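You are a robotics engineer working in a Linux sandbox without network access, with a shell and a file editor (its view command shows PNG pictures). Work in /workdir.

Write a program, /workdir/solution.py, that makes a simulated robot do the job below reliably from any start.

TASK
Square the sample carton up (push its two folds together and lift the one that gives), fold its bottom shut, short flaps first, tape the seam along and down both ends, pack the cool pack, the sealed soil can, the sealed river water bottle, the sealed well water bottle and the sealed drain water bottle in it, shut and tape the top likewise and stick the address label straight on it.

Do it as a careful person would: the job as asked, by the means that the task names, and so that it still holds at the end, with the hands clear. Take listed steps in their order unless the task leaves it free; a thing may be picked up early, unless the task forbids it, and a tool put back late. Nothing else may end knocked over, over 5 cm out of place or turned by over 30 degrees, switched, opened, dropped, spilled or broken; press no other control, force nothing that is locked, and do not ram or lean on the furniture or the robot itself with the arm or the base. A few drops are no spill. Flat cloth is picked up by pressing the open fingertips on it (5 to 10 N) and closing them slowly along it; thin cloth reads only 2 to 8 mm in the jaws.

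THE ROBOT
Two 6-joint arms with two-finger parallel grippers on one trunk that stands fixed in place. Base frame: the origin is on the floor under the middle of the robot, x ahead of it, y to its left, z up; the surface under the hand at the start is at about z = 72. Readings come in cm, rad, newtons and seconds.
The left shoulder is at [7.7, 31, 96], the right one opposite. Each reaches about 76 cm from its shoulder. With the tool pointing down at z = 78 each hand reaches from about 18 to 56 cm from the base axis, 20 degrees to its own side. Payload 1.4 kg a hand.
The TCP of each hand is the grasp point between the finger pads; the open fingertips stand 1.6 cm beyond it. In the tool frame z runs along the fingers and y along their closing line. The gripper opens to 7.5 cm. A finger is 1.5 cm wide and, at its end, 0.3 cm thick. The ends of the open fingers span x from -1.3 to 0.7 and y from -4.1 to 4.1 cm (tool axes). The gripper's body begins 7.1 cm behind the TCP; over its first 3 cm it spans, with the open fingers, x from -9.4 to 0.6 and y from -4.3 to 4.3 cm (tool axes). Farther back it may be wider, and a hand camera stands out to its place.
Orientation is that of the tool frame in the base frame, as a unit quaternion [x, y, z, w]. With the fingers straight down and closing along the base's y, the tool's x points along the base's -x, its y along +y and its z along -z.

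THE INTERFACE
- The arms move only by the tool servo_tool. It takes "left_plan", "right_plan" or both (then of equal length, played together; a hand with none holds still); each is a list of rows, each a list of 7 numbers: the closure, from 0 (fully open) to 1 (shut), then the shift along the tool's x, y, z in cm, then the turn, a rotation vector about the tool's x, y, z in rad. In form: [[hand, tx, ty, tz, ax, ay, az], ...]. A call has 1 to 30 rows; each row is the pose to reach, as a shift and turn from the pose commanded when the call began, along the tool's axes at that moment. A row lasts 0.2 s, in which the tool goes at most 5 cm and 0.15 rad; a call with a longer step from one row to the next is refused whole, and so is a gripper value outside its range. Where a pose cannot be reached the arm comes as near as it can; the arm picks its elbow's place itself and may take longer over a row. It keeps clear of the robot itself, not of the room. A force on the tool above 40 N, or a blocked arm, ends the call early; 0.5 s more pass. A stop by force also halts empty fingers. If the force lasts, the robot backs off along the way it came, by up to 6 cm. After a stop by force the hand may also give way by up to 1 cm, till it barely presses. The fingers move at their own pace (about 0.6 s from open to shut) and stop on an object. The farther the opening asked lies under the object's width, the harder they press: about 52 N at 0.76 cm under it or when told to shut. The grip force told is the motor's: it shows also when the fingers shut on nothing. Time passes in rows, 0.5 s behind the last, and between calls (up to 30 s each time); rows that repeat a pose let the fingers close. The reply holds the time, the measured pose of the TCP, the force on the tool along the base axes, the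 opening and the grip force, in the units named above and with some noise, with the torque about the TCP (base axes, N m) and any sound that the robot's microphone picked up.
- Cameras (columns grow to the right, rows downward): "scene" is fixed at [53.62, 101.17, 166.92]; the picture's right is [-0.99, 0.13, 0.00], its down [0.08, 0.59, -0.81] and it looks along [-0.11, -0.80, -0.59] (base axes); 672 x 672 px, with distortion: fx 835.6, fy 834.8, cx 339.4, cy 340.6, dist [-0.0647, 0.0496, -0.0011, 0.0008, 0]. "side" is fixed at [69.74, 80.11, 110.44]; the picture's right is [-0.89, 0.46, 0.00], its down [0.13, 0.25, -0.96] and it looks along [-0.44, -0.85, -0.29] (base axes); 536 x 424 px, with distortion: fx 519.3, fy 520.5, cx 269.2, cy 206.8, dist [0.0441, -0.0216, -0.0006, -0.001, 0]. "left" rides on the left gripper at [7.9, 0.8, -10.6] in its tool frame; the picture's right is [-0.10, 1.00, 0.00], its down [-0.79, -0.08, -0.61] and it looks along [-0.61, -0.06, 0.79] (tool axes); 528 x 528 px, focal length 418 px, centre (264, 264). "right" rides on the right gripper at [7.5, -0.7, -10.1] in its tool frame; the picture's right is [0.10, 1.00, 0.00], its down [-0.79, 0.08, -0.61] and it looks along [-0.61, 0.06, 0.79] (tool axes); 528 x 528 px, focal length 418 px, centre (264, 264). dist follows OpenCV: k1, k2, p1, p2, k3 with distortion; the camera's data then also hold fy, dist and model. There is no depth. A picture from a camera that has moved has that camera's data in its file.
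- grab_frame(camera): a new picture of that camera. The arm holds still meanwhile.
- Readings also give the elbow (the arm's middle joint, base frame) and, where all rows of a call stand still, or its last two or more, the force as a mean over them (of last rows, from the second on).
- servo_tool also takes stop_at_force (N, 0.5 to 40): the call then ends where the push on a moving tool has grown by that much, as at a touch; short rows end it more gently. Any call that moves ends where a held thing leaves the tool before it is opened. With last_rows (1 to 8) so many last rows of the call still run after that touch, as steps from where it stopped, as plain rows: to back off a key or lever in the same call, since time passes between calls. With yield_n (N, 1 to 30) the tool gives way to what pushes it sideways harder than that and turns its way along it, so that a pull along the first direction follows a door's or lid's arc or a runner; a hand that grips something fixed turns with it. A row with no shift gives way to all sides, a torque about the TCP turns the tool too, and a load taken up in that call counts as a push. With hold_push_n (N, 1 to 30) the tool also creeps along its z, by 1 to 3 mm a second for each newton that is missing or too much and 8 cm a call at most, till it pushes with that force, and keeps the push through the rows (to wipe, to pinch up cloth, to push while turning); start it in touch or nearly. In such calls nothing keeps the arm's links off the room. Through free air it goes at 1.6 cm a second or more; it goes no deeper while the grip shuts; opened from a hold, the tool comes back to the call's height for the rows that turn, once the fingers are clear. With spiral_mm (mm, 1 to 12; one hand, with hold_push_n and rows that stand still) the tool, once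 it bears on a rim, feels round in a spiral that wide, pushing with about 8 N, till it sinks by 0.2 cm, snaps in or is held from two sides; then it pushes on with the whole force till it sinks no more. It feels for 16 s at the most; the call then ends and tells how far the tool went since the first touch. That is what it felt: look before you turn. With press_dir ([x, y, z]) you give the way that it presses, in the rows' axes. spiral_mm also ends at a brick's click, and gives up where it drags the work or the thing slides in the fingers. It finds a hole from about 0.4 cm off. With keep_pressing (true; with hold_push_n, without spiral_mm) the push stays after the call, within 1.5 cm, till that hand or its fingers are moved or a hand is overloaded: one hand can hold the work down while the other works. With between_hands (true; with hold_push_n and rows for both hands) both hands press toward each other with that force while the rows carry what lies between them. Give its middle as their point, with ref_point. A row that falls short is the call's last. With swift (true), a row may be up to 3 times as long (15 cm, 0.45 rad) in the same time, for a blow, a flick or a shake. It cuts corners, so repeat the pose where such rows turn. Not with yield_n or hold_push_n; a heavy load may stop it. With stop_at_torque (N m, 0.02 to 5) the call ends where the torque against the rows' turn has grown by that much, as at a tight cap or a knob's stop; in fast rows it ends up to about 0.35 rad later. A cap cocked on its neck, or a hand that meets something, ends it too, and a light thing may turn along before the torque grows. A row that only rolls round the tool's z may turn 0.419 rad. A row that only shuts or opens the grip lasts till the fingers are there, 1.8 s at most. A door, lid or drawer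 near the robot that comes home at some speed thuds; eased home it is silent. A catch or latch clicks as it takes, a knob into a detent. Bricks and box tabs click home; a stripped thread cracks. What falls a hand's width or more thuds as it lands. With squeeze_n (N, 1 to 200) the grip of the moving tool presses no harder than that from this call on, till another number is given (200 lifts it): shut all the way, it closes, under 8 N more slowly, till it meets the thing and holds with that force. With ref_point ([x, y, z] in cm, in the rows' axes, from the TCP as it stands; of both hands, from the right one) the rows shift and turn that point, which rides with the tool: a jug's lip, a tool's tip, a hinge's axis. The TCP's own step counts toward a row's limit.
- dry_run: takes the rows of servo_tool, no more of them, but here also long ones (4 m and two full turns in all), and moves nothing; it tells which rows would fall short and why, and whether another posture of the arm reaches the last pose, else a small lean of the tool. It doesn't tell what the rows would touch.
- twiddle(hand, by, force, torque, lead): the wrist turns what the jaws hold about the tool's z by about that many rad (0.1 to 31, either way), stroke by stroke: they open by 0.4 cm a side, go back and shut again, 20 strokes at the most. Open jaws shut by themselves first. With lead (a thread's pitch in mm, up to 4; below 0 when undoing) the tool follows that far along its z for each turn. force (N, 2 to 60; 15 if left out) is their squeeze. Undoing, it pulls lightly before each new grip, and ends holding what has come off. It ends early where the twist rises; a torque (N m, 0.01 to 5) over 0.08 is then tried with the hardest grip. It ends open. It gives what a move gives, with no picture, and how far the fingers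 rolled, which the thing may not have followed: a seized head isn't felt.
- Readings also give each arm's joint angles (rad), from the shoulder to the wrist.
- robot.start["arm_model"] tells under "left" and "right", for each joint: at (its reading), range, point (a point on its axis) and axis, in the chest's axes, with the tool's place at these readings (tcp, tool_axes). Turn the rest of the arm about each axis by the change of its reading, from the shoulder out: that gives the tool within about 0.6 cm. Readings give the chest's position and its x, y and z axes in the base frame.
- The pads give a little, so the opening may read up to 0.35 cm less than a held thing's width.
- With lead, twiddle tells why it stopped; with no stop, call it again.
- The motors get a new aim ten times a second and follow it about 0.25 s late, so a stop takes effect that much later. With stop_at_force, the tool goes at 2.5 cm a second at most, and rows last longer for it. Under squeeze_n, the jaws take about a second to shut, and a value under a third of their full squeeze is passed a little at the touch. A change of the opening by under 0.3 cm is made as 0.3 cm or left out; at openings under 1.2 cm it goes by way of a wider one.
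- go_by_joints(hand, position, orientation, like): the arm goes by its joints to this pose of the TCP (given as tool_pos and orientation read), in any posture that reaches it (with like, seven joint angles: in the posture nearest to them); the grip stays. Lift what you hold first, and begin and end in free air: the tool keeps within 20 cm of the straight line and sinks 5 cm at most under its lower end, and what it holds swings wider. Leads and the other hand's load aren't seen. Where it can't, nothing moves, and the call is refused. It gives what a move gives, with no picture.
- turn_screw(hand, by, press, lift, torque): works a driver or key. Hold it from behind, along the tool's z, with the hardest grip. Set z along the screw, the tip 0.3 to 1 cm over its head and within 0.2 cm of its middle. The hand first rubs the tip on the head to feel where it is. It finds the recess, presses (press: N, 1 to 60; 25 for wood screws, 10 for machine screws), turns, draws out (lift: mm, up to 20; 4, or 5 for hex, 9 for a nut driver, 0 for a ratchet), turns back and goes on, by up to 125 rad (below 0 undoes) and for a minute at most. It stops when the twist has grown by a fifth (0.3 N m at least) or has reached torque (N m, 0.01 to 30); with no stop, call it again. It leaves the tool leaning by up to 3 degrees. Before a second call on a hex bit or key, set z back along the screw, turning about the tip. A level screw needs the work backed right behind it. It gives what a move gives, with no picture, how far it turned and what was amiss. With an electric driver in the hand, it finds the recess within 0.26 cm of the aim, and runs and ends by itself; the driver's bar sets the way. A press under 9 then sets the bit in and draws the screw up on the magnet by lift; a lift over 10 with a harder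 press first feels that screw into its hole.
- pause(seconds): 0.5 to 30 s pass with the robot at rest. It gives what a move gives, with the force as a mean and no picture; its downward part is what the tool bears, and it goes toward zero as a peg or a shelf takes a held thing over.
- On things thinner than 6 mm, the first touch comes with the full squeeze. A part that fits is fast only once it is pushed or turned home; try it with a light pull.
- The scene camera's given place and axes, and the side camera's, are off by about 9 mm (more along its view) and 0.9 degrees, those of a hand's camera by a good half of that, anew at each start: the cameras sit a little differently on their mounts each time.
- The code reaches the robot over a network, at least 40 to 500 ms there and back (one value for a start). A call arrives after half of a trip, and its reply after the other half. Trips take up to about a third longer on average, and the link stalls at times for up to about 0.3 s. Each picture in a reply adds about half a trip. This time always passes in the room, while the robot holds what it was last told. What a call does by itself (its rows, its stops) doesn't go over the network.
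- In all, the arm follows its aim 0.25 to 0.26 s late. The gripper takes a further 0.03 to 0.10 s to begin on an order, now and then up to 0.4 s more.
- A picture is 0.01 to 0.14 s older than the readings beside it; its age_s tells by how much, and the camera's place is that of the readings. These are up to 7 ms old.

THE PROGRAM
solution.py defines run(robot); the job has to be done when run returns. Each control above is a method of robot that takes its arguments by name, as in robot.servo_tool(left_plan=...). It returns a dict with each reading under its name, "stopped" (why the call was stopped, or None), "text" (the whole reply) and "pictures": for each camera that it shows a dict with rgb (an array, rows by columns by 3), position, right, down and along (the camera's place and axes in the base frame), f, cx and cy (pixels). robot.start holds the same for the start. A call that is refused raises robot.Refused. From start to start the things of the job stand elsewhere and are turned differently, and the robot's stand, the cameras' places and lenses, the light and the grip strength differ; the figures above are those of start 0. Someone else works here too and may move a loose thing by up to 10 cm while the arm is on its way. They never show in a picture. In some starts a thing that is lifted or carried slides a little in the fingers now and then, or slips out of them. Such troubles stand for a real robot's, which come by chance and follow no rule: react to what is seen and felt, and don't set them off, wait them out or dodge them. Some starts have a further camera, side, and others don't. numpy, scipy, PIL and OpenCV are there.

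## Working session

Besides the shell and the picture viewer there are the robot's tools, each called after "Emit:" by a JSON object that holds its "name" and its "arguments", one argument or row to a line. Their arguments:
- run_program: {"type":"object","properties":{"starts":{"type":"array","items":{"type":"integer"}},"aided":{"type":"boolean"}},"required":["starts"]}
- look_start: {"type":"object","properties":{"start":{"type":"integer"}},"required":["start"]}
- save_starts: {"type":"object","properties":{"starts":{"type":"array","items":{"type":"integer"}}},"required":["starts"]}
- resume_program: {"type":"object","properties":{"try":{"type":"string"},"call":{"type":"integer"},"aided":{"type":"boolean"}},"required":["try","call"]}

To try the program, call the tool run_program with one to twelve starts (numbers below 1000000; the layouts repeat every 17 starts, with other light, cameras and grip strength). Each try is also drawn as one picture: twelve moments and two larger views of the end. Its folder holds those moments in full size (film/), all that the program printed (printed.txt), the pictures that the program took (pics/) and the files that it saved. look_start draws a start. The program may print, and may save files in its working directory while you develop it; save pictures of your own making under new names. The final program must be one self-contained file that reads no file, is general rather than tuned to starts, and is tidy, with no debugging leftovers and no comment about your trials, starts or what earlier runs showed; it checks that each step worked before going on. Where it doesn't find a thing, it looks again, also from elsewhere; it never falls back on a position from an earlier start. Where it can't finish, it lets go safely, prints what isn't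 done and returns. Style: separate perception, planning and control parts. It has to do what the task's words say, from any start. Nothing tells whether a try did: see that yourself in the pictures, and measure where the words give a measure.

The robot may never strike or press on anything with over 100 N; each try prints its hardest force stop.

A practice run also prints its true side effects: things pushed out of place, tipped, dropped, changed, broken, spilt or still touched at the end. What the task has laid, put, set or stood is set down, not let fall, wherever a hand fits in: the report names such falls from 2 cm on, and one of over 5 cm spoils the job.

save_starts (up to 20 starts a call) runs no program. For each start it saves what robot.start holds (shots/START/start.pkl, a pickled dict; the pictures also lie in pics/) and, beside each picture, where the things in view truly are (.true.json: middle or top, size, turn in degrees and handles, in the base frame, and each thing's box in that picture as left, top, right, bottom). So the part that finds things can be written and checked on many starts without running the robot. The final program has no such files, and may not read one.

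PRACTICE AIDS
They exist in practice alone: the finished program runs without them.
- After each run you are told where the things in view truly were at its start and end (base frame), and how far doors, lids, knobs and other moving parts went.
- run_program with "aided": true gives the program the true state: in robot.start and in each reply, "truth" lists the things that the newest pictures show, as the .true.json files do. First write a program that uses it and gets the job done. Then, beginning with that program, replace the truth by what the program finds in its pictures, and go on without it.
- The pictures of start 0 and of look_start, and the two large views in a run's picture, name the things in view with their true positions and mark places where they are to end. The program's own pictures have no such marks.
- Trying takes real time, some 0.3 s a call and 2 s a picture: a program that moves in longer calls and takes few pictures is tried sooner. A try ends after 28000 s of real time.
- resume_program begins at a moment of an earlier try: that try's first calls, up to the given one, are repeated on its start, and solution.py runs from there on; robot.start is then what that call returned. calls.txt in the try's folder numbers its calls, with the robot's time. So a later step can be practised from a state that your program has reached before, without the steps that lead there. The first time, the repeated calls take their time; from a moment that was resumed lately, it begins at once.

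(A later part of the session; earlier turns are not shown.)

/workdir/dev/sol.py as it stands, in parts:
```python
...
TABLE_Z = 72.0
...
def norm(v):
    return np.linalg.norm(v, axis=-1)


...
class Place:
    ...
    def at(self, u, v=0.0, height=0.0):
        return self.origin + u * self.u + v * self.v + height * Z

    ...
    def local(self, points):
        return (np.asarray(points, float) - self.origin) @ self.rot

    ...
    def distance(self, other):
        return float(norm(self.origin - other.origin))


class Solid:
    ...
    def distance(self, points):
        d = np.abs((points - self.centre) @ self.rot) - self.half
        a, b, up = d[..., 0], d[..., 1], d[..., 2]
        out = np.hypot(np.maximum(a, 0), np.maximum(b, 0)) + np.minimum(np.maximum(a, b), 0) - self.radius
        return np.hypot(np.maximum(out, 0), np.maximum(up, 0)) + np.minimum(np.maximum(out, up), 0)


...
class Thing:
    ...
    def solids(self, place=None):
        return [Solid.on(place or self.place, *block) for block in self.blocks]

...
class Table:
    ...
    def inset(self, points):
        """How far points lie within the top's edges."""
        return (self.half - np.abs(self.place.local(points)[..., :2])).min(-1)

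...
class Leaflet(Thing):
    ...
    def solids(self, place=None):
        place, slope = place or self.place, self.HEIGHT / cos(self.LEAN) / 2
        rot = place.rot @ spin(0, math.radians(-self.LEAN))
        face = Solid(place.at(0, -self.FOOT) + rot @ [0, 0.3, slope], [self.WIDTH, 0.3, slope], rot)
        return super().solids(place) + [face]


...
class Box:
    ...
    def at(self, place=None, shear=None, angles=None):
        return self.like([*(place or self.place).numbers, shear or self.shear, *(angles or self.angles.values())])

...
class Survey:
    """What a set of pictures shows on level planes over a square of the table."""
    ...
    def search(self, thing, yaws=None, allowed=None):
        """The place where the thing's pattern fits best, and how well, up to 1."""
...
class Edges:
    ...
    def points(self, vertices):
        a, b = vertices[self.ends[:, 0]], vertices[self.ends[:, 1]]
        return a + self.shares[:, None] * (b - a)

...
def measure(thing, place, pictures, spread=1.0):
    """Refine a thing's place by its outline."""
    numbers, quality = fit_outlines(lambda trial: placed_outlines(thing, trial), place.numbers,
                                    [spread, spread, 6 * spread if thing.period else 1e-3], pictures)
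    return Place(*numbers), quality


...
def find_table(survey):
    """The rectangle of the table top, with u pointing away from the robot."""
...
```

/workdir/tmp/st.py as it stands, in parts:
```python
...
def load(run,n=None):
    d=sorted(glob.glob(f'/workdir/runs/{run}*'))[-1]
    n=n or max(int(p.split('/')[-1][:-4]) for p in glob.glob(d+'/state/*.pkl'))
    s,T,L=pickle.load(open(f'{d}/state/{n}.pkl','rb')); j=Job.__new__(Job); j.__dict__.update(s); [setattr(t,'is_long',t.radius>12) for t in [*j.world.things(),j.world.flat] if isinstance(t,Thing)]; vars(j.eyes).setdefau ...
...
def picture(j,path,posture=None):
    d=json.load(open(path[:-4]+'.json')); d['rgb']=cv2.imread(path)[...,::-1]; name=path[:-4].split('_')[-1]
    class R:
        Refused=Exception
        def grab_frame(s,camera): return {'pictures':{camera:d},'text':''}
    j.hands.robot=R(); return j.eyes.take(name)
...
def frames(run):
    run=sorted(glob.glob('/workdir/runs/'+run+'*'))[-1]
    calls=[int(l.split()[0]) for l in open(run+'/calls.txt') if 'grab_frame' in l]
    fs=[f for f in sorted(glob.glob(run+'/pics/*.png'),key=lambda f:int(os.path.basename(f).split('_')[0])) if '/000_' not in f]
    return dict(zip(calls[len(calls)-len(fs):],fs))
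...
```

```bash
cd /workdir; cat src/d_perception.py
```

```text
# =====================================================================================================
# Perception
# =====================================================================================================

def log_colours(rgb):
    """Per pixel: log of red over green, of blue over green, and of green."""
    logs = np.log(cv2.GaussianBlur(rgb.astype(np.float32), (0, 0), 0.8) + 4)
    return np.stack([logs[..., 0] - logs[..., 1], logs[..., 2] - logs[..., 1], logs[..., 1]], -1)


def grey_colour(colours, in_hand):
    """The colour that grey has for a camera: that of its hand's dark fingers, or of the room."""
    light = colours[..., 2]
    low, high = np.percentile(light, (12, 24) if in_hand else (20, 95))
    return np.median(colours[(light >= low) & (light <= high)], 0) * [1, 1, 0]


def table_colour(colours, grey):
    """The colour of the green table top in this picture, or None if little of it shows."""
    red, blue, light = np.moveaxis(colours - grey, -1, 0)
    green = (np.abs(red + blue + 0.25) < 0.16) & (np.abs(red - blue + 0.05) < 0.3) & (light > 4.3)
    return np.median(colours[green], 0) if green.sum() > 8000 else None


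def classify(colours):
    """Classes of pixels, from colours taken relative to the table's."""
    red, blue, light = np.moveaxis(colours, -1, 0)
    violet = blue + 0.45 * red
    rules = [(RED, (red > 0.5) & (blue > -0.2)),
             (GREEN, (red < -0.24) & (blue < -0.12)),
             (BLUE, (blue > 0.36) & (violet > 0.34) & (red < 0.05)),
             (AZURE, (blue > 0.24) & (red < -0.17)),
             (CARD, (0.79 * red - 0.61 * blue > 0.23) & (blue < -0.1) & (light > -1.3)),
             (TABLE, (red + blue < 0.085) & (np.abs(red - blue) < 0.22) & (light > -0.9)),
             (DARK, light < -0.55),
             (PALE, light > 0.05)]
    return np.select([rule for _, rule in rules], [kind for kind, _ in rules], PLAIN).astype(np.uint8)


def camera_pose(data):
    left, _, right = np.linalg.svd(np.array([data['right'], data['down'], data['along']], float).T)
    return np.array(data['position'], float), left @ right


class Picture:
    """The classes of a picture's pixels, with the camera that took it."""

    def __init__(self, name, data, colours, posture):
        self.name, self.classes = name, classify(colours)
        self.lit = colours[..., 2] > -0.22      # as bright as card that faces upward
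        self.warmth = (colours[..., 0] - colours[..., 1]).astype(np.float16)
        self.posture = posture                  # of a hand: joint readings, wrench and drag
        self.pos, self.rot = camera_pose(data)
        self.focal = np.array([data['f'], data.get('fy', data['f'])], float)
        self.centre = np.array([data['cx'], data['cy']], float)
        self.distortion = np.array(data.get('dist', np.zeros(5)), float)

    def depth(self, points):
        return (points - self.pos) @ self.rot[:, 2]

    def project(self, points):
        seen = (points - self.pos) @ self.rot
        xy = np.clip(seen[..., :2] / np.maximum(seen[..., 2:], 0.1), -3, 3)
        if self.distortion.any():
            k1, k2, p1, p2, k3 = self.distortion
            square = np.minimum((xy ** 2).sum(-1, keepdims=True), 1.2)
            xy = xy * (1 + square * (k1 + square * (k2 + square * k3)) + 2 * xy @ [[p2], [p1]]) + square * [p2, p1]
        return xy * self.focal + self.centre

    def sample(self, pixels, layer=None):
        layer = self.classes if layer is None else layer
        rows, columns = layer.shape
        x, y = np.moveaxis(np.rint(pixels).astype(int), -1, 0)
        inside = (x >= 0) & (x < columns) & (y >= 0) & (y < rows)
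        return np.where(inside, layer[np.clip(y, 0, rows - 1), np.clip(x, 0, columns - 1)], HIDDEN)

    def classes_at(self, points):
        return np.where(self.depth(points) > 3, self.sample(self.project(points)), HIDDEN)

    def hide(self, centres, radii, only=SEEN):
        """Mark as hidden the pixels of some classes that these spheres cover."""
        cover = np.zeros(self.classes.shape, np.uint8)
        for pixel, depth, radius in zip(self.project(centres), self.depth(centres), radii):
            if depth > radius + 0.5:
                cv2.circle(cover, tuple(int(x) for x in pixel), int(self.focal[0] * radius / depth), 1, -1)
        self.classes[(cover > 0) & among(self.classes, only)] = HIDDEN


def among(classes, wanted):
    return np.isin(np.arange(HIDDEN + 1), list(wanted))[classes]


BEAM_BALLS = patch((-6, 13.7), (-41.3, 41.3), 82.4, 3.0)


class Eyes:
    """Takes pictures and knows where the cameras truly are."""

    def __init__(self, hands):
        self.hands = hands
        self.told_mounts, self.reference = {}, {}
        self.mount_errors = {name: np.zeros(6) for name in (*HANDS, 'scene')}
        for hand in HANDS:
            pos, rot = hands.read_pose(hand)
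            eye, axes = camera_pose(hands.reading['pictures'][hand])
            self.told_mounts[hand] = (eye - pos) @ rot, rot.T @ axes
        self.told_mounts['scene'] = camera_pose(hands.reading['pictures']['scene'])
        self.greys = {name: grey_colour(log_colours(hands.reading['pictures'][name]['rgb']), name in HANDS)
                      for name in self.told_mounts}

    def mount(self, name):
        """A hand camera's pose in its tool frame, or the scene camera's in the base frame."""
        (pos, rot), error = self.told_mounts[name], self.mount_errors[name]
        return pos + error[:3], rot @ from_rotvec(error[3:])

    def aim_cameras(self, pictures):
        """Give the pictures their cameras' true poses."""
        for name in self.told_mounts:
            own = [picture for picture in pictures if picture.name == name]
            pos, rot = (np.array([part] * len(own)) for part in self.mount(name))
            if own and name in HANDS:
                arm, (q, wrench, drag) = self.hands.arms[name], np.stack([picture.posture for picture in own], 1)
                origin, axes = arm.pose(q + arm.bending(q, wrench, drag))
                pos, rot = origin + apply(axes, pos), axes @ rot
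            for picture, pose in zip(own, zip(pos, rot)):
                picture.pos, picture.rot = pose

    def take(self, name):
        data = self.hands.call('grab_frame', camera=name)['pictures'][name]
        colours = log_colours(data['rgb'])
        reference = table_colour(colours, self.greys[name])
        if reference is not None:
            self.reference.setdefault(name, []).append(reference)
        reference = np.median(self.reference.get(name, [self.greys[name] + [-0.11, -0.05, 5.05]]), 0)
        posture = None
        if name in HANDS:
            (eye, axes), (offset, tilt) = camera_pose(data), self.told_mounts[name]
            joints = self.hands.arms[name].solve(eye - axes @ tilt.T @ offset, axes @ tilt.T)[0]
            posture = np.array([joints, self.hands.wrench(name), self.hands.drag[name]])
        picture = Picture(name, data, colours - reference, posture)
        self.aim_cameras([picture])
        self.hide_robot(picture)
        return picture

    def hide_robot(self, picture):
        picture.hide(BEAM_BALLS, np.full(len(BEAM_BALLS), 5.0), DULL)
        for hand in HANDS:
            centres, radii = self.hands.spheres(hand)[0][:len(RADII)], RADII
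            picture.hide(centres, radii + (0.7 if hand == picture.name else 2.5), DULL)
            if hand != picture.name:
                picture.hide(centres[len(HAND):], radii[len(HAND):] + 1, {PALE})


# ---- searching by pattern

def under_beam(points):
    """Whether places on the table lie under the beam that carries the arms."""
    return (np.abs(points[..., 0] - 3.85) < 11.85) & (np.abs(points[..., 1]) < 43.3)


class Survey:
    """What a set of pictures shows on level planes over a square of the table."""

    CELL = 0.4

    def __init__(self, pictures, middle, reach):
        self.pictures, self.planes = pictures, {}
        self.corner, self.size = np.asarray(middle[:2]) - reach, int(2 * reach / self.CELL) + 1
        self.points = self.CELL * np.stack(np.indices((self.size, self.size)), -1) + self.corner

    def votes(self, height, wanted):
        """From -1 to 1 for each cell: whether the pictures show these classes there. Steep views count most."""
        if height not in self.planes:
            points = np.dstack([self.points, np.full(self.points.shape[:2], TABLE_Z + height)])
            classes = np.array([picture.classes_at(points) for picture in self.pictures], np.uint8)
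            steepness = np.float32([unit(picture.pos - points)[..., 2] ** 4 for picture in self.pictures])
            weights = steepness * (classes != HIDDEN)
            self.planes[height] = classes, weights / np.maximum(weights.sum(0), 1e-6)
        classes, weights = self.planes[height]
        return np.where(among(classes, wanted), weights, -weights).sum(0)

    def search(self, thing, yaws=None, allowed=None):
        """The place where the thing's pattern fits best, and how well, up to 1."""
        if yaws is None:
            yaws = np.arange(0, thing.period, 6) if thing.period else [0]
        pad = int(34 / self.CELL)
        maps = [np.pad(self.votes(points[0, 2], wanted), pad) for points, wanted in thing.pattern]
        covered = np.pad(np.float32(under_beam(self.points) & thing.is_long), pad)
        best = None, -1.0
        for yaw in yaws:
            score, hidden = np.zeros((2, self.size, self.size), np.float32)
            for (points, _), votes in zip(thing.pattern, maps):
                shifts = pad + np.rint(points @ spin(2, math.radians(yaw)).T / self.CELL).astype(int)
                windows = [np.s_[i:i + self.size, j:j + self.size] for i, j, _ in shifts]
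                score += sum(votes[window] for window in windows) / len(windows)
                hidden += sum(covered[window] for window in windows[::3]) / len(windows[::3])
            score = cv2.blur(score, (3, 3)) / (len(maps) - np.minimum(hidden, 0.35 * len(maps)))
            if allowed is not None:
                score[~allowed] = -1
            cell = np.unravel_index(score.argmax(), score.shape)
            if score[cell] > best[1]:
                best = Place(*self.points[cell], yaw), float(score[cell])
        return best


# ---- measuring by outline

class Edges:
    """Points on a model's outline, each matched to an edge in a picture."""

    SPACING = 5

    def __init__(self, picture, pieces, inside, outside, reach):
        """pieces: convex sets of points, base frame; reach: how far (cm) to look for the edges."""
        self.picture = picture
        vertices = np.vstack(pieces)
        self.ends, self.shares, self.normals = self.trace(pieces)
        self.expected = len(self.shares)
        pixels = picture.project(self.points(vertices))
        span = int(np.clip(reach * picture.focal[0] / max(picture.depth(vertices.mean(0)), 8), 3, 90))
        steps = np.arange(-span - 6, span + 4)
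        classes = picture.sample(pixels[:, None] + steps[:, None] * self.normals[:, None])
        within, beyond = among(classes, inside), among(classes, outside)

        def window(mask, shift):
            return mask[:, 6 + shift:7 + shift + 2 * span]

        found = (window(beyond, 0) & window(beyond, 1) & window(beyond, 2) & ~window(beyond, -1)
                 & (sum(window(within, -k).astype(int) for k in range(1, 7)) >= 3))
        gaps = sum((~window(within, -k)).astype(int) for k in (1, 2))
        nearest = np.where(found, np.abs(steps[6:-3] - 0.5), 1e3).argmin(1)
        rows = np.arange(len(nearest))
        good = found[rows, nearest]
        offsets = steps[6:-3][nearest] - 0.5 - 0.5 * gaps[rows, nearest]
        self.visible = int((classes[:, span + 2:span + 11] != HIDDEN).all(1).sum())
        self.pixels = (pixels + offsets[:, None] * self.normals)[good]
        self.ends, self.shares, self.normals = self.ends[good], self.shares[good], self.normals[good]

    def trace(self, pieces):
        """Sample the outline of the pieces: vertex pairs, shares between them, outward normals."""
        cover = np.zeros(self.picture.classes.shape, np.uint8)
        ends, shares, normals, pixels, first = [], [], [], [], 0
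        for piece in pieces:
            if self.picture.depth(piece).min() > 2:
                flat = self.picture.project(piece)
                hull = cv2.convexHull(flat.astype(np.float32), returnPoints=False)[:, 0]
                cv2.fillConvexPoly(cover, np.rint(flat[hull] * 8).astype(np.int32), 1, shift=3)
                walked = np.r_[0, np.cumsum(norm(flat[np.roll(hull, -1)] - flat[hull]))]
                marks = (np.arange(max(12, int(walked[-1] / self.SPACING))) + 0.5)
                side, share = np.divmod(np.interp(marks * walked[-1] / len(marks), walked, range(len(walked))), 1)
                a, b = hull[side.astype(int) % len(hull)], np.roll(hull, -1)[side.astype(int) % len(hull)]
                along = unit(flat[b] - flat[a] + 1e-9)
                ends.append(first + np.c_[a, b])
                shares.append(share)
                normals.append(np.c_[along[:, 1], -along[:, 0]])
                pixels.append(flat[a] + share[:, None] * (flat[b] - flat[a]))
            first += len(piece)
        if not ends:
            return np.zeros((0, 2), int), np.zeros(0), np.zeros((0, 2))
        ends, shares, normals, pixels = (np.concatenate(part) for part in (ends, shares, normals, pixels))
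        x, y = np.rint(pixels + 2 * normals).astype(int).T
        free = (x >= 0) & (x < cover.shape[1]) & (y >= 0) & (y < cover.shape[0])
        free[free] = cover[y[free], x[free]] == 0
        return ends[free], shares[free], normals[free]

    def points(self, vertices):
        a, b = vertices[self.ends[:, 0]], vertices[self.ends[:, 1]]
        return a + self.shares[:, None] * (b - a)

    def errors(self, vertices):
        """How far (pixels) the model's outline lies off the matched edges."""
        return ((self.picture.project(self.points(vertices)) - self.pixels) * self.normals).sum(-1)


def tempered(errors, scale):
    """Errors, reshaped so that the large ones count for little in a sum of squares."""
    return np.sign(errors) * scale * np.sqrt(np.log1p((errors / scale) ** 2))


def fit_outlines(shape, start, spread, pictures, reaches=(1.2, 0.6, 0.4)):
    """Fit a model to the edges in the pictures.

    shape(numbers) gives the outlines as a Thing has them, in the base frame; `spread` tells how far
    each number may lie off `start`. Returns the numbers and the share of the outline that fits.
    """
    start, spread = np.array(start, float), np.array(spread, float)
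    steps, quality = np.zeros(len(start)), 0.0
    for reach in reaches:
        matches = [[Edges(picture, *outline, reach) for picture in pictures]
                   for outline in shape(start + steps * spread)]

        def errors(trial):
            outlines = shape(start + trial * spread)
            return np.concatenate([edges.errors(np.vstack(outline[0])) for outline, row in zip(outlines, matches)
                                   for edges in row])

        steps = least_squares(lambda trial: np.r_[tempered(errors(trial), max(1.5, 3 * reach)), 2 * trial], steps,
                              max_nfev=12).x
        visible = sum(edges.visible for row in matches for edges in row)
        quality = (np.abs(errors(steps)) < 3).sum() / max(visible, 10)
    return start + steps * spread, quality


def placed_outlines(thing, numbers):
    place = Place(*numbers)
    return [([place.world(piece) for piece in pieces], *classes) for pieces, *classes in thing.outlines]


def measure(thing, place, pictures, spread=1.0):
    """Refine a thing's place by its outline."""
    numbers, quality = fit_outlines(lambda trial: placed_outlines(thing, trial), place.numbers,
                                    [spread, spread, 6 * spread if thing.period else 1e-3], pictures)
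    return Place(*numbers), quality


def is_clear(score, quality):
    """Whether a thing's pattern and outline fit well enough to act on."""
    return score > 0.45 and score + quality > 0.85 or score > 0.3 and quality > 0.85


def silhouette(picture, pieces, scale):
    cover = np.zeros(np.array(picture.classes.shape) // scale, np.uint8)
    for flat, depths in zip(picture.project(pieces), picture.depth(pieces)):
        if depths.min() > 2:
            hull = cv2.convexHull(np.rint((flat + 0.5) * 8 / scale - 4).astype(np.int32))
            cv2.fillConvexPoly(cover, hull, 1, shift=3)
    return cover


def climb(score, moves):
    """The sum of whole and part moves that gives the best score, and that score."""
    steps = np.zeros(moves.shape[1])
    best = score(steps)
    for size in (1, 0.5, 0.25, 0.12):
        for _ in range(8):
            before = best
            for move in np.vstack([moves, -moves]) * size:
                trial = score(steps + move)
                if trial > best:
                    best, steps = trial, steps + move
            if best == before:
                break
    return steps, best


def roofed(box, pictures):
    """From -1 to 1: whether a lying box's upper wall shows lit, rather than the shaded inside of an open box."""
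    along, up, _ = 2 * HALF_WIDTH * heading(box.shear)
    points = box.place.moved(along).world(patch((-8, 8), (-4, 4), up + BOARD, 1.0))
    lit = np.concatenate([picture.sample(picture.project(points), picture.lit)[picture.classes_at(points) == CARD]
                          for picture in pictures])
    return (2.0 * lit - 1).sum() / max(50, len(lit))


def tape_shows(box, pictures):
    """Whether a strip of tape, which is more orange than the card, runs along the box's upper face."""
    (solid,), contrasts = box.solids(), [0.0]
    lines = grid(range(-7, 8), range(-8, 9), solid.half[2:])[:, [1, 0, 2]]
    lines = (solid.centre + lines @ solid.rot.T).reshape(15, -1, 3)
    for picture in pictures:
        warmth = [picture.sample(picture.project(line[shown]), picture.warmth)
                  for line, shown in zip(lines, picture.classes_at(lines) == CARD) if shown.sum() > 5]
        if len(warmth) > 8:
            profile = np.sort([np.median(values) for values in warmth])
            contrasts.append(profile[-3] - profile[2])
    return max(contrasts) > 0.2


def locate_box(guesses, pictures, spread, scale=3):
    """The box whose silhouette and outline fit the pictures, and the share of the outline that does.

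    spread: how far each of a guess's numbers may be off.
    """
    spread, middle = np.array(spread, float), guesses[0].place.at(0, 0, 10)
    votes = [np.select([picture.classes == CARD, among(picture.classes, {DARK, HIDDEN})], [1.0, 0.0], -1.0)
             * (scale * max(10, picture.depth(middle)) / picture.focal[0]) ** 2 for picture in pictures]
    votes = [cv2.resize(vote, tuple(np.array(vote.shape[::-1]) // scale), interpolation=cv2.INTER_AREA)
             for vote in votes]

    def area(guess, steps):
        pieces = np.array(guess.like(guess.numbers + steps * spread).pieces())
        return sum((vote * silhouette(picture, pieces, scale)).sum()
                   for picture, vote in zip(pictures, votes)) - 2 * steps @ steps

    def fit(guess):
        steps, score = climb(partial(area, guess), np.eye(len(spread))[spread > 0])
        found = guess.like(guess.numbers + steps * spread)
        return score + (80 * roofed(found, pictures) - 400 * tape_shows(found, pictures) if found.lying else 0), found

    _, box = max(map(fit, guesses), key=lambda pair: pair[0])
    numbers, quality = fit_outlines(lambda trial: [(box.like(trial).pieces(), {CARD}, SEEN - {CARD, DARK})],
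                                    box.numbers, spread / 2, pictures)
    return box.like(numbers), quality


def find_table(survey):
    """The rectangle of the table top, with u pointing away from the robot."""
    green = cv2.morphologyEx((survey.votes(0.0, {TABLE}) > 0.3).astype(np.uint8), cv2.MORPH_OPEN, np.ones((5, 5)))
    _, labels = cv2.connectedComponents(green)
    areas = np.bincount(labels[norm(survey.points) < 80]) * survey.CELL ** 2
    top = survey.points[np.isin(labels, 1 + np.flatnonzero(areas[1:] > 60))]
    if not len(top):
        raise Setback('no table in sight')
    centre, sizes, angle = cv2.minAreaRect(top.astype(np.float32))
    return Table(Place(*centre, wrap(angle + (90 if sizes[0] > sizes[1] else 0), 180)), np.sort(sizes) / 2)


# ---- calibration

OFFSET_SPREAD = np.radians([1.0, 1.0, 1.3, 2.4, 2.2, 2.4])
MOUNT_SPREAD = np.r_[[0.45] * 3, np.radians([0.35] * 3)]
FINGER_ENDS = np.array([[0.5, -4.0, 1.6], [0.5, 4.0, 1.6]])       # open, as the hand's camera sees them


def finger_ends(pictures):
    """The pixels of the open fingers' ends, which alone stay put in all pictures of a hand."""
    still = np.all([among(picture.classes, DULL | {HIDDEN}) for picture in pictures], 0).astype(np.uint8)
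    _, labels = cv2.connectedComponents(cv2.morphologyEx(still, cv2.MORPH_OPEN, np.ones((3, 3))))
    ends = []
    for columns in (slice(60, 250), slice(280, 470)):
        y, x = np.nonzero(labels[150:300, columns] == labels[-20, labels.shape[1] // 2])
        ends.append([columns.start + x[y < y.min() + 4].mean(), 150 + y.min()] if len(y) else [np.nan] * 2)
    return np.array(ends)


def sight(thing, picture):
    """Where one uncalibrated picture shows a thing whose place is roughly known, or None."""
    yaws = thing.place.yaw + np.arange(-12, 13, 3) if thing.period else None
    survey = Survey([picture], thing.place.origin, 6 + thing.radius)
    place, score = survey.search(thing, yaws, norm(survey.points - thing.place.origin[:2]) < 6)
    if score < (0.3 if thing.period else 0.55):
        return None
    place, quality = measure(thing, place, [picture])
    return place if quality > 0.6 else None


def consensus(thing, surveys):
    """The place on which most of the single pictures' surveys agree, or None."""
    finds = [(place, score) for place, score in (survey.search(thing) for survey in surveys) if score > 0.5]
    groups = [[(other, score) for other, score in finds if other.distance(place) < 6] for place, _ in finds]
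    if not groups:
        return None
    group = max(groups, key=lambda members: sum(score ** 2 for _, score in members))
    return Place(*np.median([place.origin[:2] for place, _ in group], 0))


def calibrate(eyes, pictures, sightings):
    """Find the joints' offsets, the cameras' mounts and the things' places that explain the sightings.

    sightings: (thing, picture, the place where that picture alone shows the thing).
    """
    arms = eyes.hands.arms
    things = list(dict.fromkeys(thing for thing, _, _ in sightings))
    own = {hand: [picture for picture in pictures if picture.name == hand] for hand in HANDS}
    fingers = {hand: (own[hand][0], finger_ends(own[hand])) for hand in HANDS}
    starts = np.array([thing.place.numbers for thing in things])
    spread = np.concatenate([OFFSET_SPREAD] * 2 + [MOUNT_SPREAD] * 2 + [2 * MOUNT_SPREAD]
                            + [[10, 10, 20]] * len(things))
    matches = [(thing, Edges(picture, *placed_outlines(thing, place.numbers)[0], 0.6))
               for thing, picture, place in sightings]

    def adopt(steps):
        parts = (steps * spread)[:30].reshape(5, 6)
        arms[LEFT].offset, arms[RIGHT].offset = parts[:2]
        eyes.mount_errors = dict(zip((*HANDS, 'scene'), parts[2:]))
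        eyes.aim_cameras(pictures)
        for thing, numbers in zip(things, starts + (steps * spread)[30:].reshape(-1, 3)):
            thing.place = Place(*numbers)

    def errors(steps):
        adopt(steps)
        vertices = {thing: thing.place.world(np.vstack(thing.outlines[0][0])) for thing in things}
        parts = [edges.errors(vertices[thing]) for thing, edges in matches]
        for hand, (picture, pixels) in fingers.items():
            pos, rot = eyes.mount(hand)
            seen = (FINGER_ENDS - pos) @ rot
            parts.append(np.nan_to_num(seen[:, :2] / seen[:, 2:] * picture.focal + picture.centre - pixels).ravel())
        return parts

    # The errors along one outline go together, so a long outline counts as a few points. An outline
    # that stays far off, as when its thing was moved meanwhile, loses its weight.
    steps = np.zeros(len(spread))
    for tolerance in (60, 12, 4, 2.5):
        weights = np.concatenate([np.full(len(part), (len(part) + 1) ** -0.3 / (1 + (part / tolerance) ** 2).mean())
                                  for part in errors(steps) if len(part)])
        steps = least_squares(lambda trial: np.r_[weights * np.concatenate(errors(trial)), trial], steps,
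                              max_nfev=3).x
    return float(np.median(np.abs(np.concatenate(errors(steps)))))
```

```bash
cd /workdir; ls runs/143_start102 runs/143_start102/state; head -30 runs/143_start102/log.txt | cut -c1-220; cat > tmp/lf.py <<'EOF'
from st import *
run=sys.argv[1]
j,T=load(run,int(sys.argv[2]))
fr=frames(run)
ps=[picture(j,f) for c,f in fr.items() if c<=int(sys.argv[2])]
print(len(ps))
w=j.world; s=Survey(ps,(35,-5),90)
t=find_table(s); print(t.place.numbers,t.half)
facing=t.place.yaw-90
cells = np.dstack([s.points, np.full(s.points.shape[:2], TABLE_Z)])
allowed=t.inset(cells)>0
p,sc=s.search(w.leaflet,facing+np.arange(-12,13,4),allowed); print(p.numbers,sc,t.place.local(p.origin), measure(w.leaflet,p,ps)[1])
a2=allowed&(norm(cells-p.origin)>20)
p,sc=s.search(w.leaflet,facing+np.arange(-12,13,4),a2); print(p.numbers,sc,t.place.local(p.origin), measure(w.leaflet,p,ps)[1])
EOF
cd tmp; python3 lf.py 143_start102 46
```

```text
runs/143_start102:
calls.txt
film
film.png
free.pkl
log.txt
pics
printed.txt
sol_copy.py
solution.py
state

runs/143_start102/state:
129.pkl
138.pkl
46.pkl
index.txt
#1 survey:2546 L 38,42,110 e0.1,-0.1,0.2 a0 g7.5 
#3 survey:2546 R 18,-58,103 e-0.0,-0.0,-0.0 a0 g7.5 
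#5 survey:2546 L 46,23,110 e-0.1,-0.1,-0.2 a0 g7.5 
#7 survey:2546 R 40,-38,110 e0.1,0.2,-0.1 a1 g7.5 
#9 survey:2546 L 36,10,110 e-0.2,-0.1,-0.2 a1 g7.5 
#11 survey:2546 R 33,-18,108 e-0.0,0.2,-0.1 a0 g7.5 
#14 park:2480 R 38,-45,110 e0.2,0.0,-0.1 a0 g7.5 
#15 park:2480 R 37,-51,111 e-0.1,0.0,-0.2 a0 g7.5 
#16 survey:2563 L 51,15,107 e-0.1,0.2,-0.3 a1 g7.5 
#18 survey:2563 L 39,17,87 e-0.1,0.0,-0.2 a1 g7.5 
#20 survey:2563 L 33,11,96 e-0.0,-0.0,-0.1 a0 g7.5 
#22 survey:2563 L 46,9,96 e0.0,0.0,0.1 a0 g7.5 
#24 survey:2563 L 33,10,84 e-0.1,0.1,-0.1 a1 g7.5 
#25 survey:2563 L 29,11,87 e-0.0,0.1,-0.1 a0 g7.5 
#27 survey:2563 L 46,26,87 e0.2,0.2,0.1 a1 g7.5 
#29 park:2480 L 37,51,111 e0.0,0.1,-0.1 a0 g7.5 
#30 survey:2563 R 49,-2,95 e-0.0,-0.0,-0.0 a0 g7.5 
#31 survey:2563 R 44,3,89 e-0.0,-0.0,0.0 a0 g7.5 
#33 survey:2563 R 45,14,86 e0.1,-0.0,0.1 a0 g7.5 
#35 survey:2563 R 42,-28,86 e1.0,0.4,0.1 a6 g7.5 
#36 survey:2563 R 40,-29,86 e-0.2,0.0,-0.2 a0 g7.5 
#38 survey:2563 R 48,-4,99 e-0.1,0.1,0.1 a0 g7.5 
#40 survey:2563 R 28,-39,86 e-0.1,0.1,-0.2 a0 g7.5 
#42 survey:2563 R 40,-38,93 e-0.2,0.1,-0.3 a1 g7.5 
#44 park:2480 R 38,-50,109 e-0.1,-0.0,-0.1 a0 g7.5 
#45 park:2480 R 37,-51,111 e0.0,0.0,-0.0 a0 g7.5 
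   off leafl[-7.8 43.1  0.5]
== checkpoint 46 1 find everything on the table  cpu=15 t=115
#48 look_at:2536 R 13,-53,91 e-0.1,0.1,-0.1 a0 g7.5 
   find tape gun [  3.7 -50.5 324.9] err [-1.   0.3 -0.1] [0.96, 0.47]
20
[ 34.8 -31.8 -45. ] [31.8 55. ]
[  29.8  -64.2 -135. ] 0.5673064589500427 [ 19.4 -26.4   0. ] 0.4964601769911504
[  17.8  -80.2 -123. ] 0.4813024401664734 [ 22.2 -46.2   0. ] 0.25615050651230103
```

```bash
cd /workdir; cat > tmp/lf2.py <<'EOF'
from st import *
for d in sorted(glob.glob('/workdir/runs/14[123]_start*')):
    try: n=min(int(p.split('/')[-1][:-4]) for p in glob.glob(d+'/state/*.pkl'))
    except ValueError: continue
    j,T=load(os.path.basename(d),n); w=j.world
    print(os.path.basename(d), int(d.split('start')[1])%17, w.table.place.local(w.leaflet.place.origin), w.table.half, min(s.distance(w.leaflet.place.origin[None])[0] for s in w.flat.solids()).round(1), w.table.place.local(w.flat.place.at(8,0)))
EOF
cd tmp; python3 lf2.py; cat ../src/g_gun.py
```

```text
141_start68 0 [ 20.1 -25.5   0. ] [32.3 55.5] 19.9 [-11.8   0.5   0. ]
141_start70 2 [ 19.9 -26.8   0. ] [32.5 55.1] 18.1 [-13.3  -3.    0. ]
141_start71 3 [ 19.7 -26.1   0. ] [32.2 55.5] 28.7 [-18.8  -1.2   0. ]
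141_start73 5 [ 19.7 -25.7   0. ] [32.5 55.3] 15.5 [-10.   -4.4   0. ]
141_start75 7 [ 20.9 -25.5   0. ] [31.8 54.8] 18.2 [-13.4  -1.7   0. ]
141_start76 8 [ 19.9 -26.2   0. ] [32.1 55.5] 19.7 [-11.9  -0.3   0. ]
141_start77 9 [ 20.7 -27.1   0. ] [31.9 55.2] 17.8 [-12.2  -3.8   0. ]
141_start78 10 [ 19.5 -28.6   0. ] [32.1 55.3] 25.6 [-19.8  -2.2   0. ]
141_start79 11 [ 20.5 -25.9   0. ] [32.4 56.3] 18.7 [-12.1  -1.8   0. ]
141_start80 12 [ 19.3 -25.4   0. ] [32.6 55.6] 24.4 [-11.9  -2.5   0. ]
141_start81 13 [ 20.3 -23.8   0. ] [32.1 55.2] 27.8 [-18.4  -1.1   0. ]
141_start83 15 [ 19.8 -15.7   0. ] [32.  55.1] 15.9 [-15.8  -1.3   0. ]
142_start100 15 [ 19.7 -15.8   0. ] [32.  55.2] 15.9 [-15.9  -1.4   0. ]
142_start101 16 [ 20.4 -25.5   0. ] [32.5 55.2] 29.5 [-14.4  -0.5   0. ]
142_start86 1 [ 19.4 -24.3   0. ] [32.5 55.8] 15.6 [-12.4  -4.7   0. ]
142_start88 3 [ 20.  -25.1   0. ] [32.5 56.6] 28.6 [-18.8  -0.6   0. ]
142_start89 4 [ 19.6 -31.4   0. ] [32.2 55.5] 28.2 [-19.2   3.    0. ]
142_start91 6 [ 20.2 -25.5   0. ] [32.2 55.4] 18.1 [-7.5  1.5  0. ]
142_start92 7 [ 20.5 -25.6   0. ] [31.8 54.8] 18.4 [-13.7  -1.3   0. ]
142_start94 9 [ 20.4 -27.8   0. ] [32.1 55.6] 17.6 [-12.3  -4.5   0. ]
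142_start95 10 [ 19.2 -28.4   0. ] [32.2 55.2] 25.5 [-20.1  -1.7   0. ]
142_start96 11 [ 21.4 -24.8   0. ] [32.4 57.5] 18.7 [-11.6  -0.8   0. ]
142_start97 12 [ 19.6 -25.2   0. ] [32.4 55.6] 24.1 [-11.6  -2.5   0. ]
142_start99 14 [ 19.4 -19.7   0. ] [32.8 55.6] 25.6 [-20.8   4.5   0. ]
143_start102 0 [-15.4  -0.3   0. ] [32.1 55.2] 0.0 [-11.9   0.3   0. ]
143_start103 1 [ 19.6 -22.9   0. ] [32.6 56.4] 15.6 [-12.2  -3.2   0. ]
143_start104 2 [ 19.3 -27.1   0. ] [32.1 55.6] 17.9 [-13.7  -3.5   0. ]
143_start106 4 [ 18.8 -31.7   0. ] [32.5 55.5] 28.3 [-19.6   3.2   0. ]
143_start107 5 [ 20.9 -25.6   0. ] [32.  55.7] 15.7 [-9.1 -4.5  0. ]
143_start109 7 [ 20.9 -25.9   0. ] [32. 55.] 18.5 [-13.5  -1.5   0. ]
143_start110 8 [ 19.6 -26.3   0. ] [32.6 55.6] 19.2 [-11.8  -0.5   0. ]
143_start111 9 [ 20. -28.   0.] [32.  55.2] 17.7 [-12.4  -4.1   0. ]
143_start112 10 [ 20.2 -28.3   0. ] [32.4 55.3] 25.6 [-19.2  -1.8   0. ]
143_start114 12 [ 20.  -24.4   0. ] [32.4 54.9] 24.1 [-11.4  -2.    0. ]
143_start115 13 [ 20.1 -24.2   0. ] [31.9 55.4] 27.8 [-18.5  -1.1   0. ]
143_start117 15 [ 19.6 -16.1   0. ] [31.9 54.8] 15.9 [-15.9  -1.6   0. ]


# ---- shifting the tape gun

WORK_AREA = np.array([43, -14, TABLE_Z])


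def room_at_gun(arm, hold, places, solids, lifts=(0, 6), **conditions):
    """The room for the hand that holds the gun at these places, and over them."""
    rots = np.array([place.rot for place in places])
    pos = np.array([place.origin for place in places]) + rots @ (hold.pos + GUN_MID * Z)
    return np.min([ease(arm, pos + lift * Z, rots @ hold.rot, hold.gap, solids, **conditions) for lift in lifts], 0)


def room_to_lift(arm, places, solids):
    """The room for taking the gun as it is held for taping."""
    return np.minimum(room_at_gun(arm, GUN_GRIP, places, solids, (0,)),
                      room_at_gun(arm, GUN_GRIP, places, solids, (4, 9, 14), held=HELD_GUN.spheres))


def gun_spheres(places):
    return np.array([place.world(GUN_SPHERES[:, :3] + GUN_MID * Z) for place in places])


def gun_fits(world, places):
    """Whether the gun may lie at these places: on the table, and no nearer to anything than it is."""
    rooms = clearance(gun_spheres([world.gun.place, *places]), GUN_SPHERES[:, 3], world.solids(world.gun))
    plate = np.array([place.world([[-3, -2, 0], [-3, 2, 0], [12, -4, 0], [4, 4, 0]]) for place in places])
    return (rooms[1:] > min(1.8, rooms[0] - 0.2)) & (world.table.inset(plate).min(-1) > 0)


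def off_work(places):
    return norm(gun_spheres(places) - WORK_AREA).min(-1)


def misplacement(place, home):
    """1 where a thing begins to be out of place."""
    return max(place.distance(home) / 5, abs(wrap(place.yaw - home.yaw)) / 30)


class GunLattice:
    """The places to which the gun might be slid, in even steps from where it lies."""

    STEP, COUNTS = np.array([1.5, 1.5, 7.5]), (14, 14, 14)

    def __init__(self, world, arm):
        self.arm, self.home, self.solids = arm, world.gun_home, world.solids(world.gun)
        steps = grid(*(np.arange(-count, count + 1) for count in self.COUNTS))
        places = [Place(*numbers) for numbers in world.gun.place.numbers + steps * self.STEP]
        here = ~steps.any(1)
        kept = here | (gun_fits(world, places) & [place.distance(self.home) < 19 for place in places])
        self.places, self.start = list(itertools.compress(places, kept)), np.flatnonzero(here[kept])[0]
        self.index = np.where(kept, np.cumsum(kept) - 1, -1).reshape(2 * np.array(self.COUNTS) + 1)
        self.misplacement = np.array([misplacement(place, self.home) for place in self.places])

    def neighbours(self):
        """For each kind of step: its length, the places that it leads from, and those that it leads to."""
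        framed = np.pad(self.index, 1, constant_values=-1)
        for step in grid(*[(-1, 0, 1)] * 3).astype(int):
            other = np.roll(framed, step, (0, 1, 2))
            both = (framed >= 0) & (other >= 0)
            if step.any():
                yield norm(step), framed[both], other[both]

    def readiness(self):
        """The merits of the places for taking the gun as taping needs it: near its own, and off the work area."""
        rooms = room_to_lift(self.arm, self.places, self.solids)
        worst = rooms.copy()
        for length, here, there in self.neighbours():
            if length == 1:
                worst[here] = np.minimum(worst[here], rooms[there])
        rooms, off = np.minimum(0.7 * rooms + 0.3 * np.maximum(worst, -3), 2.2), off_work(self.places)
        merits = 1.5 * rooms + np.interp(off, (16, 20, 30), (2, 5, 7.5)) - self.misplacement
        return np.where((rooms > -0.4) & (off > 16), merits, -np.inf)

    def plan_shift(self, merits, slippery=()):
        """The first hold on the easiest way to the best place and the places that it leads through, or None."""
        def strain(room):
            return np.where(room > -1.2, np.maximum(0, 1.5 - room) ** 2, np.inf)

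        count, steps, links = len(self.places), list(self.neighbours()), []
        for layer, hold in enumerate(GUN_HOLDS, 1):
            low, high = (room_at_gun(self.arm, hold, self.places, self.solids, (lift,)) for lift in (0, 6))
            free, sliding = np.arange(count), 0.04 + 0.03 * strain(low)
            taking = 0.8 + 0.015 * layer + 0.1 * strain(np.minimum(low, high)) + slippery.count(hold)
            links.append((taking, free, free + layer * count))
            links += [(length * (sliding[here] + sliding[there]) / 2, here + layer * count, there + layer * count)
                      for length, here, there in steps]
        cost, here, there = map(np.concatenate, zip(*links))
        able = np.isfinite(cost)
        graph = csr_matrix((cost[able], (here[able], there[able])), shape=[count * (1 + len(GUN_HOLDS))] * 2)
        costs, before = dijkstra(graph, directed=False, indices=self.start, return_predecessors=True)
        merits = np.where(np.arange(count) == self.start, -np.inf, merits - costs[:count])
        if merits.max() == -np.inf:
            return None
        way = [merits.argmax()]
        while way[0] != self.start:
            way.insert(0, before[way[0]])
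        leg = list(itertools.takewhile(lambda node: node >= count, way[1:]))
        return GUN_HOLDS[leg[0] // count - 1], [self.places[node % count] for node in leg]
```

```bash
cd /workdir; cat src/n_tape.py
```

```text
class Taper(Folder):
    """Handling the tape gun, and taping a seam."""

    WALL_FORCE, TOP_FORCE = 6.0, 7.5
    SILENCE = 2.7                        # tape that is being laid is heard at least once in so many cm
    line = steer = 0.0                   # where the roller is to run, across the seam, and the aim that keeps it there
    firmness = 1.0                       # how much harder than usual the roller has to be pressed
    heard_at = None                      # where the roller was when the tape was last heard
    slippery = ()                        # the holds that the gun has slipped from
    taped = False                        # a whole strip is laid, and not yet inspected

    def find_gun(self):
        self.find(self.world.gun)
        self.park(LEFT)

    def grasp_gun(self, hold):
        hands, gun = self.hands, self.world.gun
        self.travel(RIGHT, on_gun(gun.place, hold).raised(6.5))
        gun.place = self.confirm(gun, RIGHT)
        grip = on_gun(gun.place, hold)
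        hands.descend(RIGHT, grip.raised(4), grip)
        hands.grip(RIGHT, 0)
        if abs(hold.gap - 2.2 - hands.gap(RIGHT)) > 0.5:
            raise Setback('the tape gun is not in the fingers')
        return grip.opened(0)

    def release_gun(self, hold, place):
        self.world.gun.place = place
        self.hands.grip(RIGHT, hold.gap)
        self.hands.move(1.5, right=on_gun(place, hold).raised(7))

    def shift_gun(self, hold, path):
        """Slide the gun, with one hold, through these places."""
        self.slippery += (hold,)
        self.grasp_gun(hold)
        self.hands.move(0.8, 3, right=[on_gun(place, hold).opened(0) for place in path])
        self.hands.settle(RIGHT, within=0.4)
        if self.hands.gap(RIGHT) > hold.gap - 2.7:
            self.slippery = self.slippery[:-1]
        self.release_gun(hold, path[-1])
        self.find_gun()

    def stage_gun(self):
        """Slide the gun to where the hand can take it as taping needs it. Returns whether it lies there."""
        world, arm = self.world, self.arms[RIGHT]
        self.find_gun()
        world.gun_home = world.gun_home or world.gun.place
        for shifts, least in enumerate((0.6, 0.3, 0, -0.3, -0.6)):
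            room = room_to_lift(arm, [world.gun.place], world.solids(world.gun))[0]
            if room > least and (shifts or self.work or off_work([world.gun.place]) > 24):
                break
            lattice = GunLattice(world, arm)
            shift = shifts < 4 and lattice.plan_shift(lattice.readiness(), self.slippery)
            if not shift:
                break
            self.shift_gun(*shift)
        return room > -0.8

    def return_gun(self):
        """Slide the gun back to its own place."""
        world = self.world
        self.find_gun()
        for limit in (0.45, 0.65, 0.7, 0.75):
            if misplacement(world.gun.place, world.gun_home) > limit:
                lattice = GunLattice(world, self.arms[RIGHT])
                merits = -3 * lattice.misplacement - 20 * np.maximum(0, lattice.misplacement - 0.45)
                if shift := lattice.plan_shift(merits, self.slippery):
                    self.shift_gun(*shift)
        if misplacement(world.gun.place, world.gun_home) > 0.9:
            raise Setback('the tape gun is not back in its place')

    def take_gun(self):
        grip = self.grasp_gun(GUN_GRIP)
        self.hands.loads[RIGHT] = HELD_GUN
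        self.hands.move(1.0, right=[grip.raised(height) for height in (0.5, 13)])

    def holds_gun(self):
        return self.hands.loads[RIGHT].weight == HELD_GUN.weight

    def lose_gun(self):
        """The gun has slipped out: expect it under the place where it was."""
        pose = self.hands.pose(RIGHT)
        yaw = bearing((pose.rot @ GUN_GRIP.rot.T)[:, 0])
        self.world.gun.place = Place(*pose.point(in_hand(GUN_GRIP, ZERO))[:2], yaw)
        self.hands.loads[RIGHT] = Load()

    def lay_gun(self):
        hands, place = self.hands, self.world.gun.place
        grip = on_gun(place, GUN_GRIP).opened(0)
        self.travel(RIGHT, grip.raised(13), without=(self.world.gun,))
        hands.move(1.2, right=grip.raised(2.5))
        hands.move(CREEP, right=[grip, grip.raised(-0.3).pushing(-HELD_GUN.weight * Z, at=HELD_GUN.centre)])
        hands.loads[RIGHT] = Load()
        hands.targets[RIGHT] = hands.targets[RIGHT].slack()
        self.release_gun(GUN_GRIP, place)

    def roll(self, *stops, speed=0.45):
        """Lead the roller through (u, height, force) stops, steering it along its line. Returns its u and height."""
        hands, box = self.hands, self.world.carton
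        hands.sounds = ''
        hands.move(speed, 2.5, right=[roller_at(box, u, height, self.firmness * force, *lean).shifted(
            (self.line + self.steer) * box.place.v) for u, height, force, *lean in stops])
        u, v, height = box.place.local(hands.pose(RIGHT).point(HELD_ROLLER)) - box.top * Z
        off = np.hypot(u - stops[-1][0], height - stops[-1][1])
        if abs(v - self.line) > 3 or off > 4.5:
            raise Setback('the roller has left the seam')
        self.steer += (0.7 if off < 2 else 0.3) * (self.line - v)
        if hands.heard('rip'):
            self.heard_at = np.array([u, height])
        return u, height

    def seek(self, first, *stops):
        """The tape takes only under a firm push close to the seam: go over some stops again till it is heard."""
        line, self.firmness = self.line, 1.42
        for aside in (0, 1.1, -1.1, 2.2, -2.2):
            self.line = line + aside
            self.roll(first)
            self.heard_at = None
            for stop in stops:
                reached = self.roll(stop)
            if self.heard_at is not None:
                return reached
        raise Setback('the tape does not take')

    def lay(self, stops):
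        """Roll the strip on through stops, listening to it. Returns the roller's last u and height."""
        for index, stop in enumerate(stops):
            reached = self.roll(stop)
            if index > 1 and norm(reached - self.heard_at) > self.SILENCE:
                reached = self.seek(*stops[max(0, index - 3):index + 1])
            if self.hands.heard('snap'):
                raise Setback('the tape has torn')
        return reached

    def roll_up_right_end(self):
        """Start the strip on the right wall and bring it over the edge. Returns the roller's place on the top."""
        push, self.line, self.steer, self.firmness, self.heard_at = -self.WALL_FORCE * X, 0.0, 0.0, 1.0, None
        off, on = (ROLLER_U + 1, -TAPE_DOWN, ZERO), (ROLLER_U, -TAPE_DOWN, push)
        self.roll(off)
        wall, _ = self.roll((ROLLER_U, -TAPE_DOWN, ZERO), on, speed=CREEP)
        if abs(wall - ROLLER_U) > 2:
            raise Setback('the carton gave way to the roller')
        rising = [(wall, height, push) for height in (-TAPE_DOWN + 0.4, -2.8)]
        self.roll(*rising)
        if self.heard_at is None:
            self.seek(off, on, *rising)
        self.roll((wall, -1, push))
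        self.firmness = 1.0
        self.roll((wall, -0.2, push / 2))
        for height in np.arange(0.8, 3.5, 0.5):
            if self.roll((wall, height, push / 2.5))[0] < wall - 1.5:
                return self.roll((wall - 2.2, height, ZERO), (wall - 2.2, ROLLER_RADIUS, -self.TOP_FORCE * Z))
        raise Setback('the roller did not get over the edge')

    def roll_down_left_end(self, top):
        """Bring the strip over the left edge and down the wall, and tip the gun till its blade cuts."""
        push, level, self.firmness = self.WALL_FORCE * X, top - ROLLER_RADIUS, 1.0
        for u in np.arange(-END_U + 1, -END_U - 4, -0.6):
            if self.roll((u, top, -self.WALL_FORCE * Z))[1] < top - 0.7:
                break
        self.roll((-ROLLER_U - 0.4, level - 2.3, ZERO))
        wall, _ = self.roll((-ROLLER_U, level - 2.3, push), speed=CREEP)
        if self.hands.heard('snap'):
            raise Setback('the tape has torn')
        wall, _ = self.lay([(wall, level - depth, push) for depth in np.linspace(2, TAPE_DOWN - 0.4, 3)])
        end, sounds = level - TAPE_DOWN, ''
        for lean in np.arange(END_LEAN, CUT_LEAN - 7, -4):
            self.roll((wall, end, push, lean))
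            sounds += self.hands.sounds
            if sounds.rfind('snap') > sounds.rfind('rip'):
                return self.roll((wall, end, ZERO, lean), (wall - 3, end, ZERO, lean), speed=1)
        raise Setback('the tape was not cut')

    def tape_seam(self):
        """With the flaps held shut: run the tape up the right end, along the seam and down the left end."""
        hands, box, press = self.hands, self.world.carton, -self.TOP_FORCE * Z
        holder = hands.targets[LEFT].slack()
        above, pin = self.way(PIN_DOWN, box, other=taping_spheres(self.arms[RIGHT], box))
        self.travel(RIGHT, roller_at(box, ROLLER_U + 4, -TAPE_DOWN), without=(self.world.gun,))
        edge, top = self.roll_up_right_end()
        self.lay([(u, top, press - 0.7 * X) for u in np.linspace(edge - 1, HANDOVER_U, 5)])
        self.roll((HANDOVER_U, top, max(1, 1.3 / self.firmness) * press))
        hands.move(1.2, left=[holder, holder.raised(4).shifted(-5 * box.place.u), above, pin.raised(1.5)])
        hands.move(CREEP, left=[pin, pin.pushing(-3 * Z)])
        if hands.lag(LEFT)[2] < -1.2:
            raise Setback('the carton is not under the finger')
        hands.bear_down(LEFT, hold_force(box))
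        _, top = self.lay([(u, top, press) for u in np.linspace(HANDOVER_U, -END_U + 2, 11)])
        self.roll_down_left_end(top)
        hands.move(1.2, left=[pin, above, above.raised(5)])
        self.park(LEFT)
        hands.move(1.5, right=hands.targets[RIGHT].raised(TAPE_DOWN + 5))

    def looks_shut(self, *hands):
        shut = self.world.carton = self.world.carton.at(angles=[90] * 4)
        box = self.find_box(2, 4, hands, or_else=shut.sprung())
        if min(box.angles[FAR_SIDE], box.angles[NEAR_SIDE]) > 76:
            self.world.carton = box.at(angles=[90] * 4)
        return self.world.carton is not box

    def seal(self):
        """Shut the long flaps and tape them; then see that they stay shut by themselves."""
        if not self.taped:
            if not self.stage_gun():
                raise Setback('the tape gun cannot be taken')
            self.shut_longs()
            if not self.looks_shut(RIGHT):
                raise Setback('a long flap has slipped from under the fingers')
            self.take_gun()
            self.tape_seam()
            self.taped = True
            self.lay_gun()
        self.park(*HANDS)
        shut, self.taped = self.looks_shut(*HANDS), False
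        if not shut:
            raise Setback('the tape does not hold')
```

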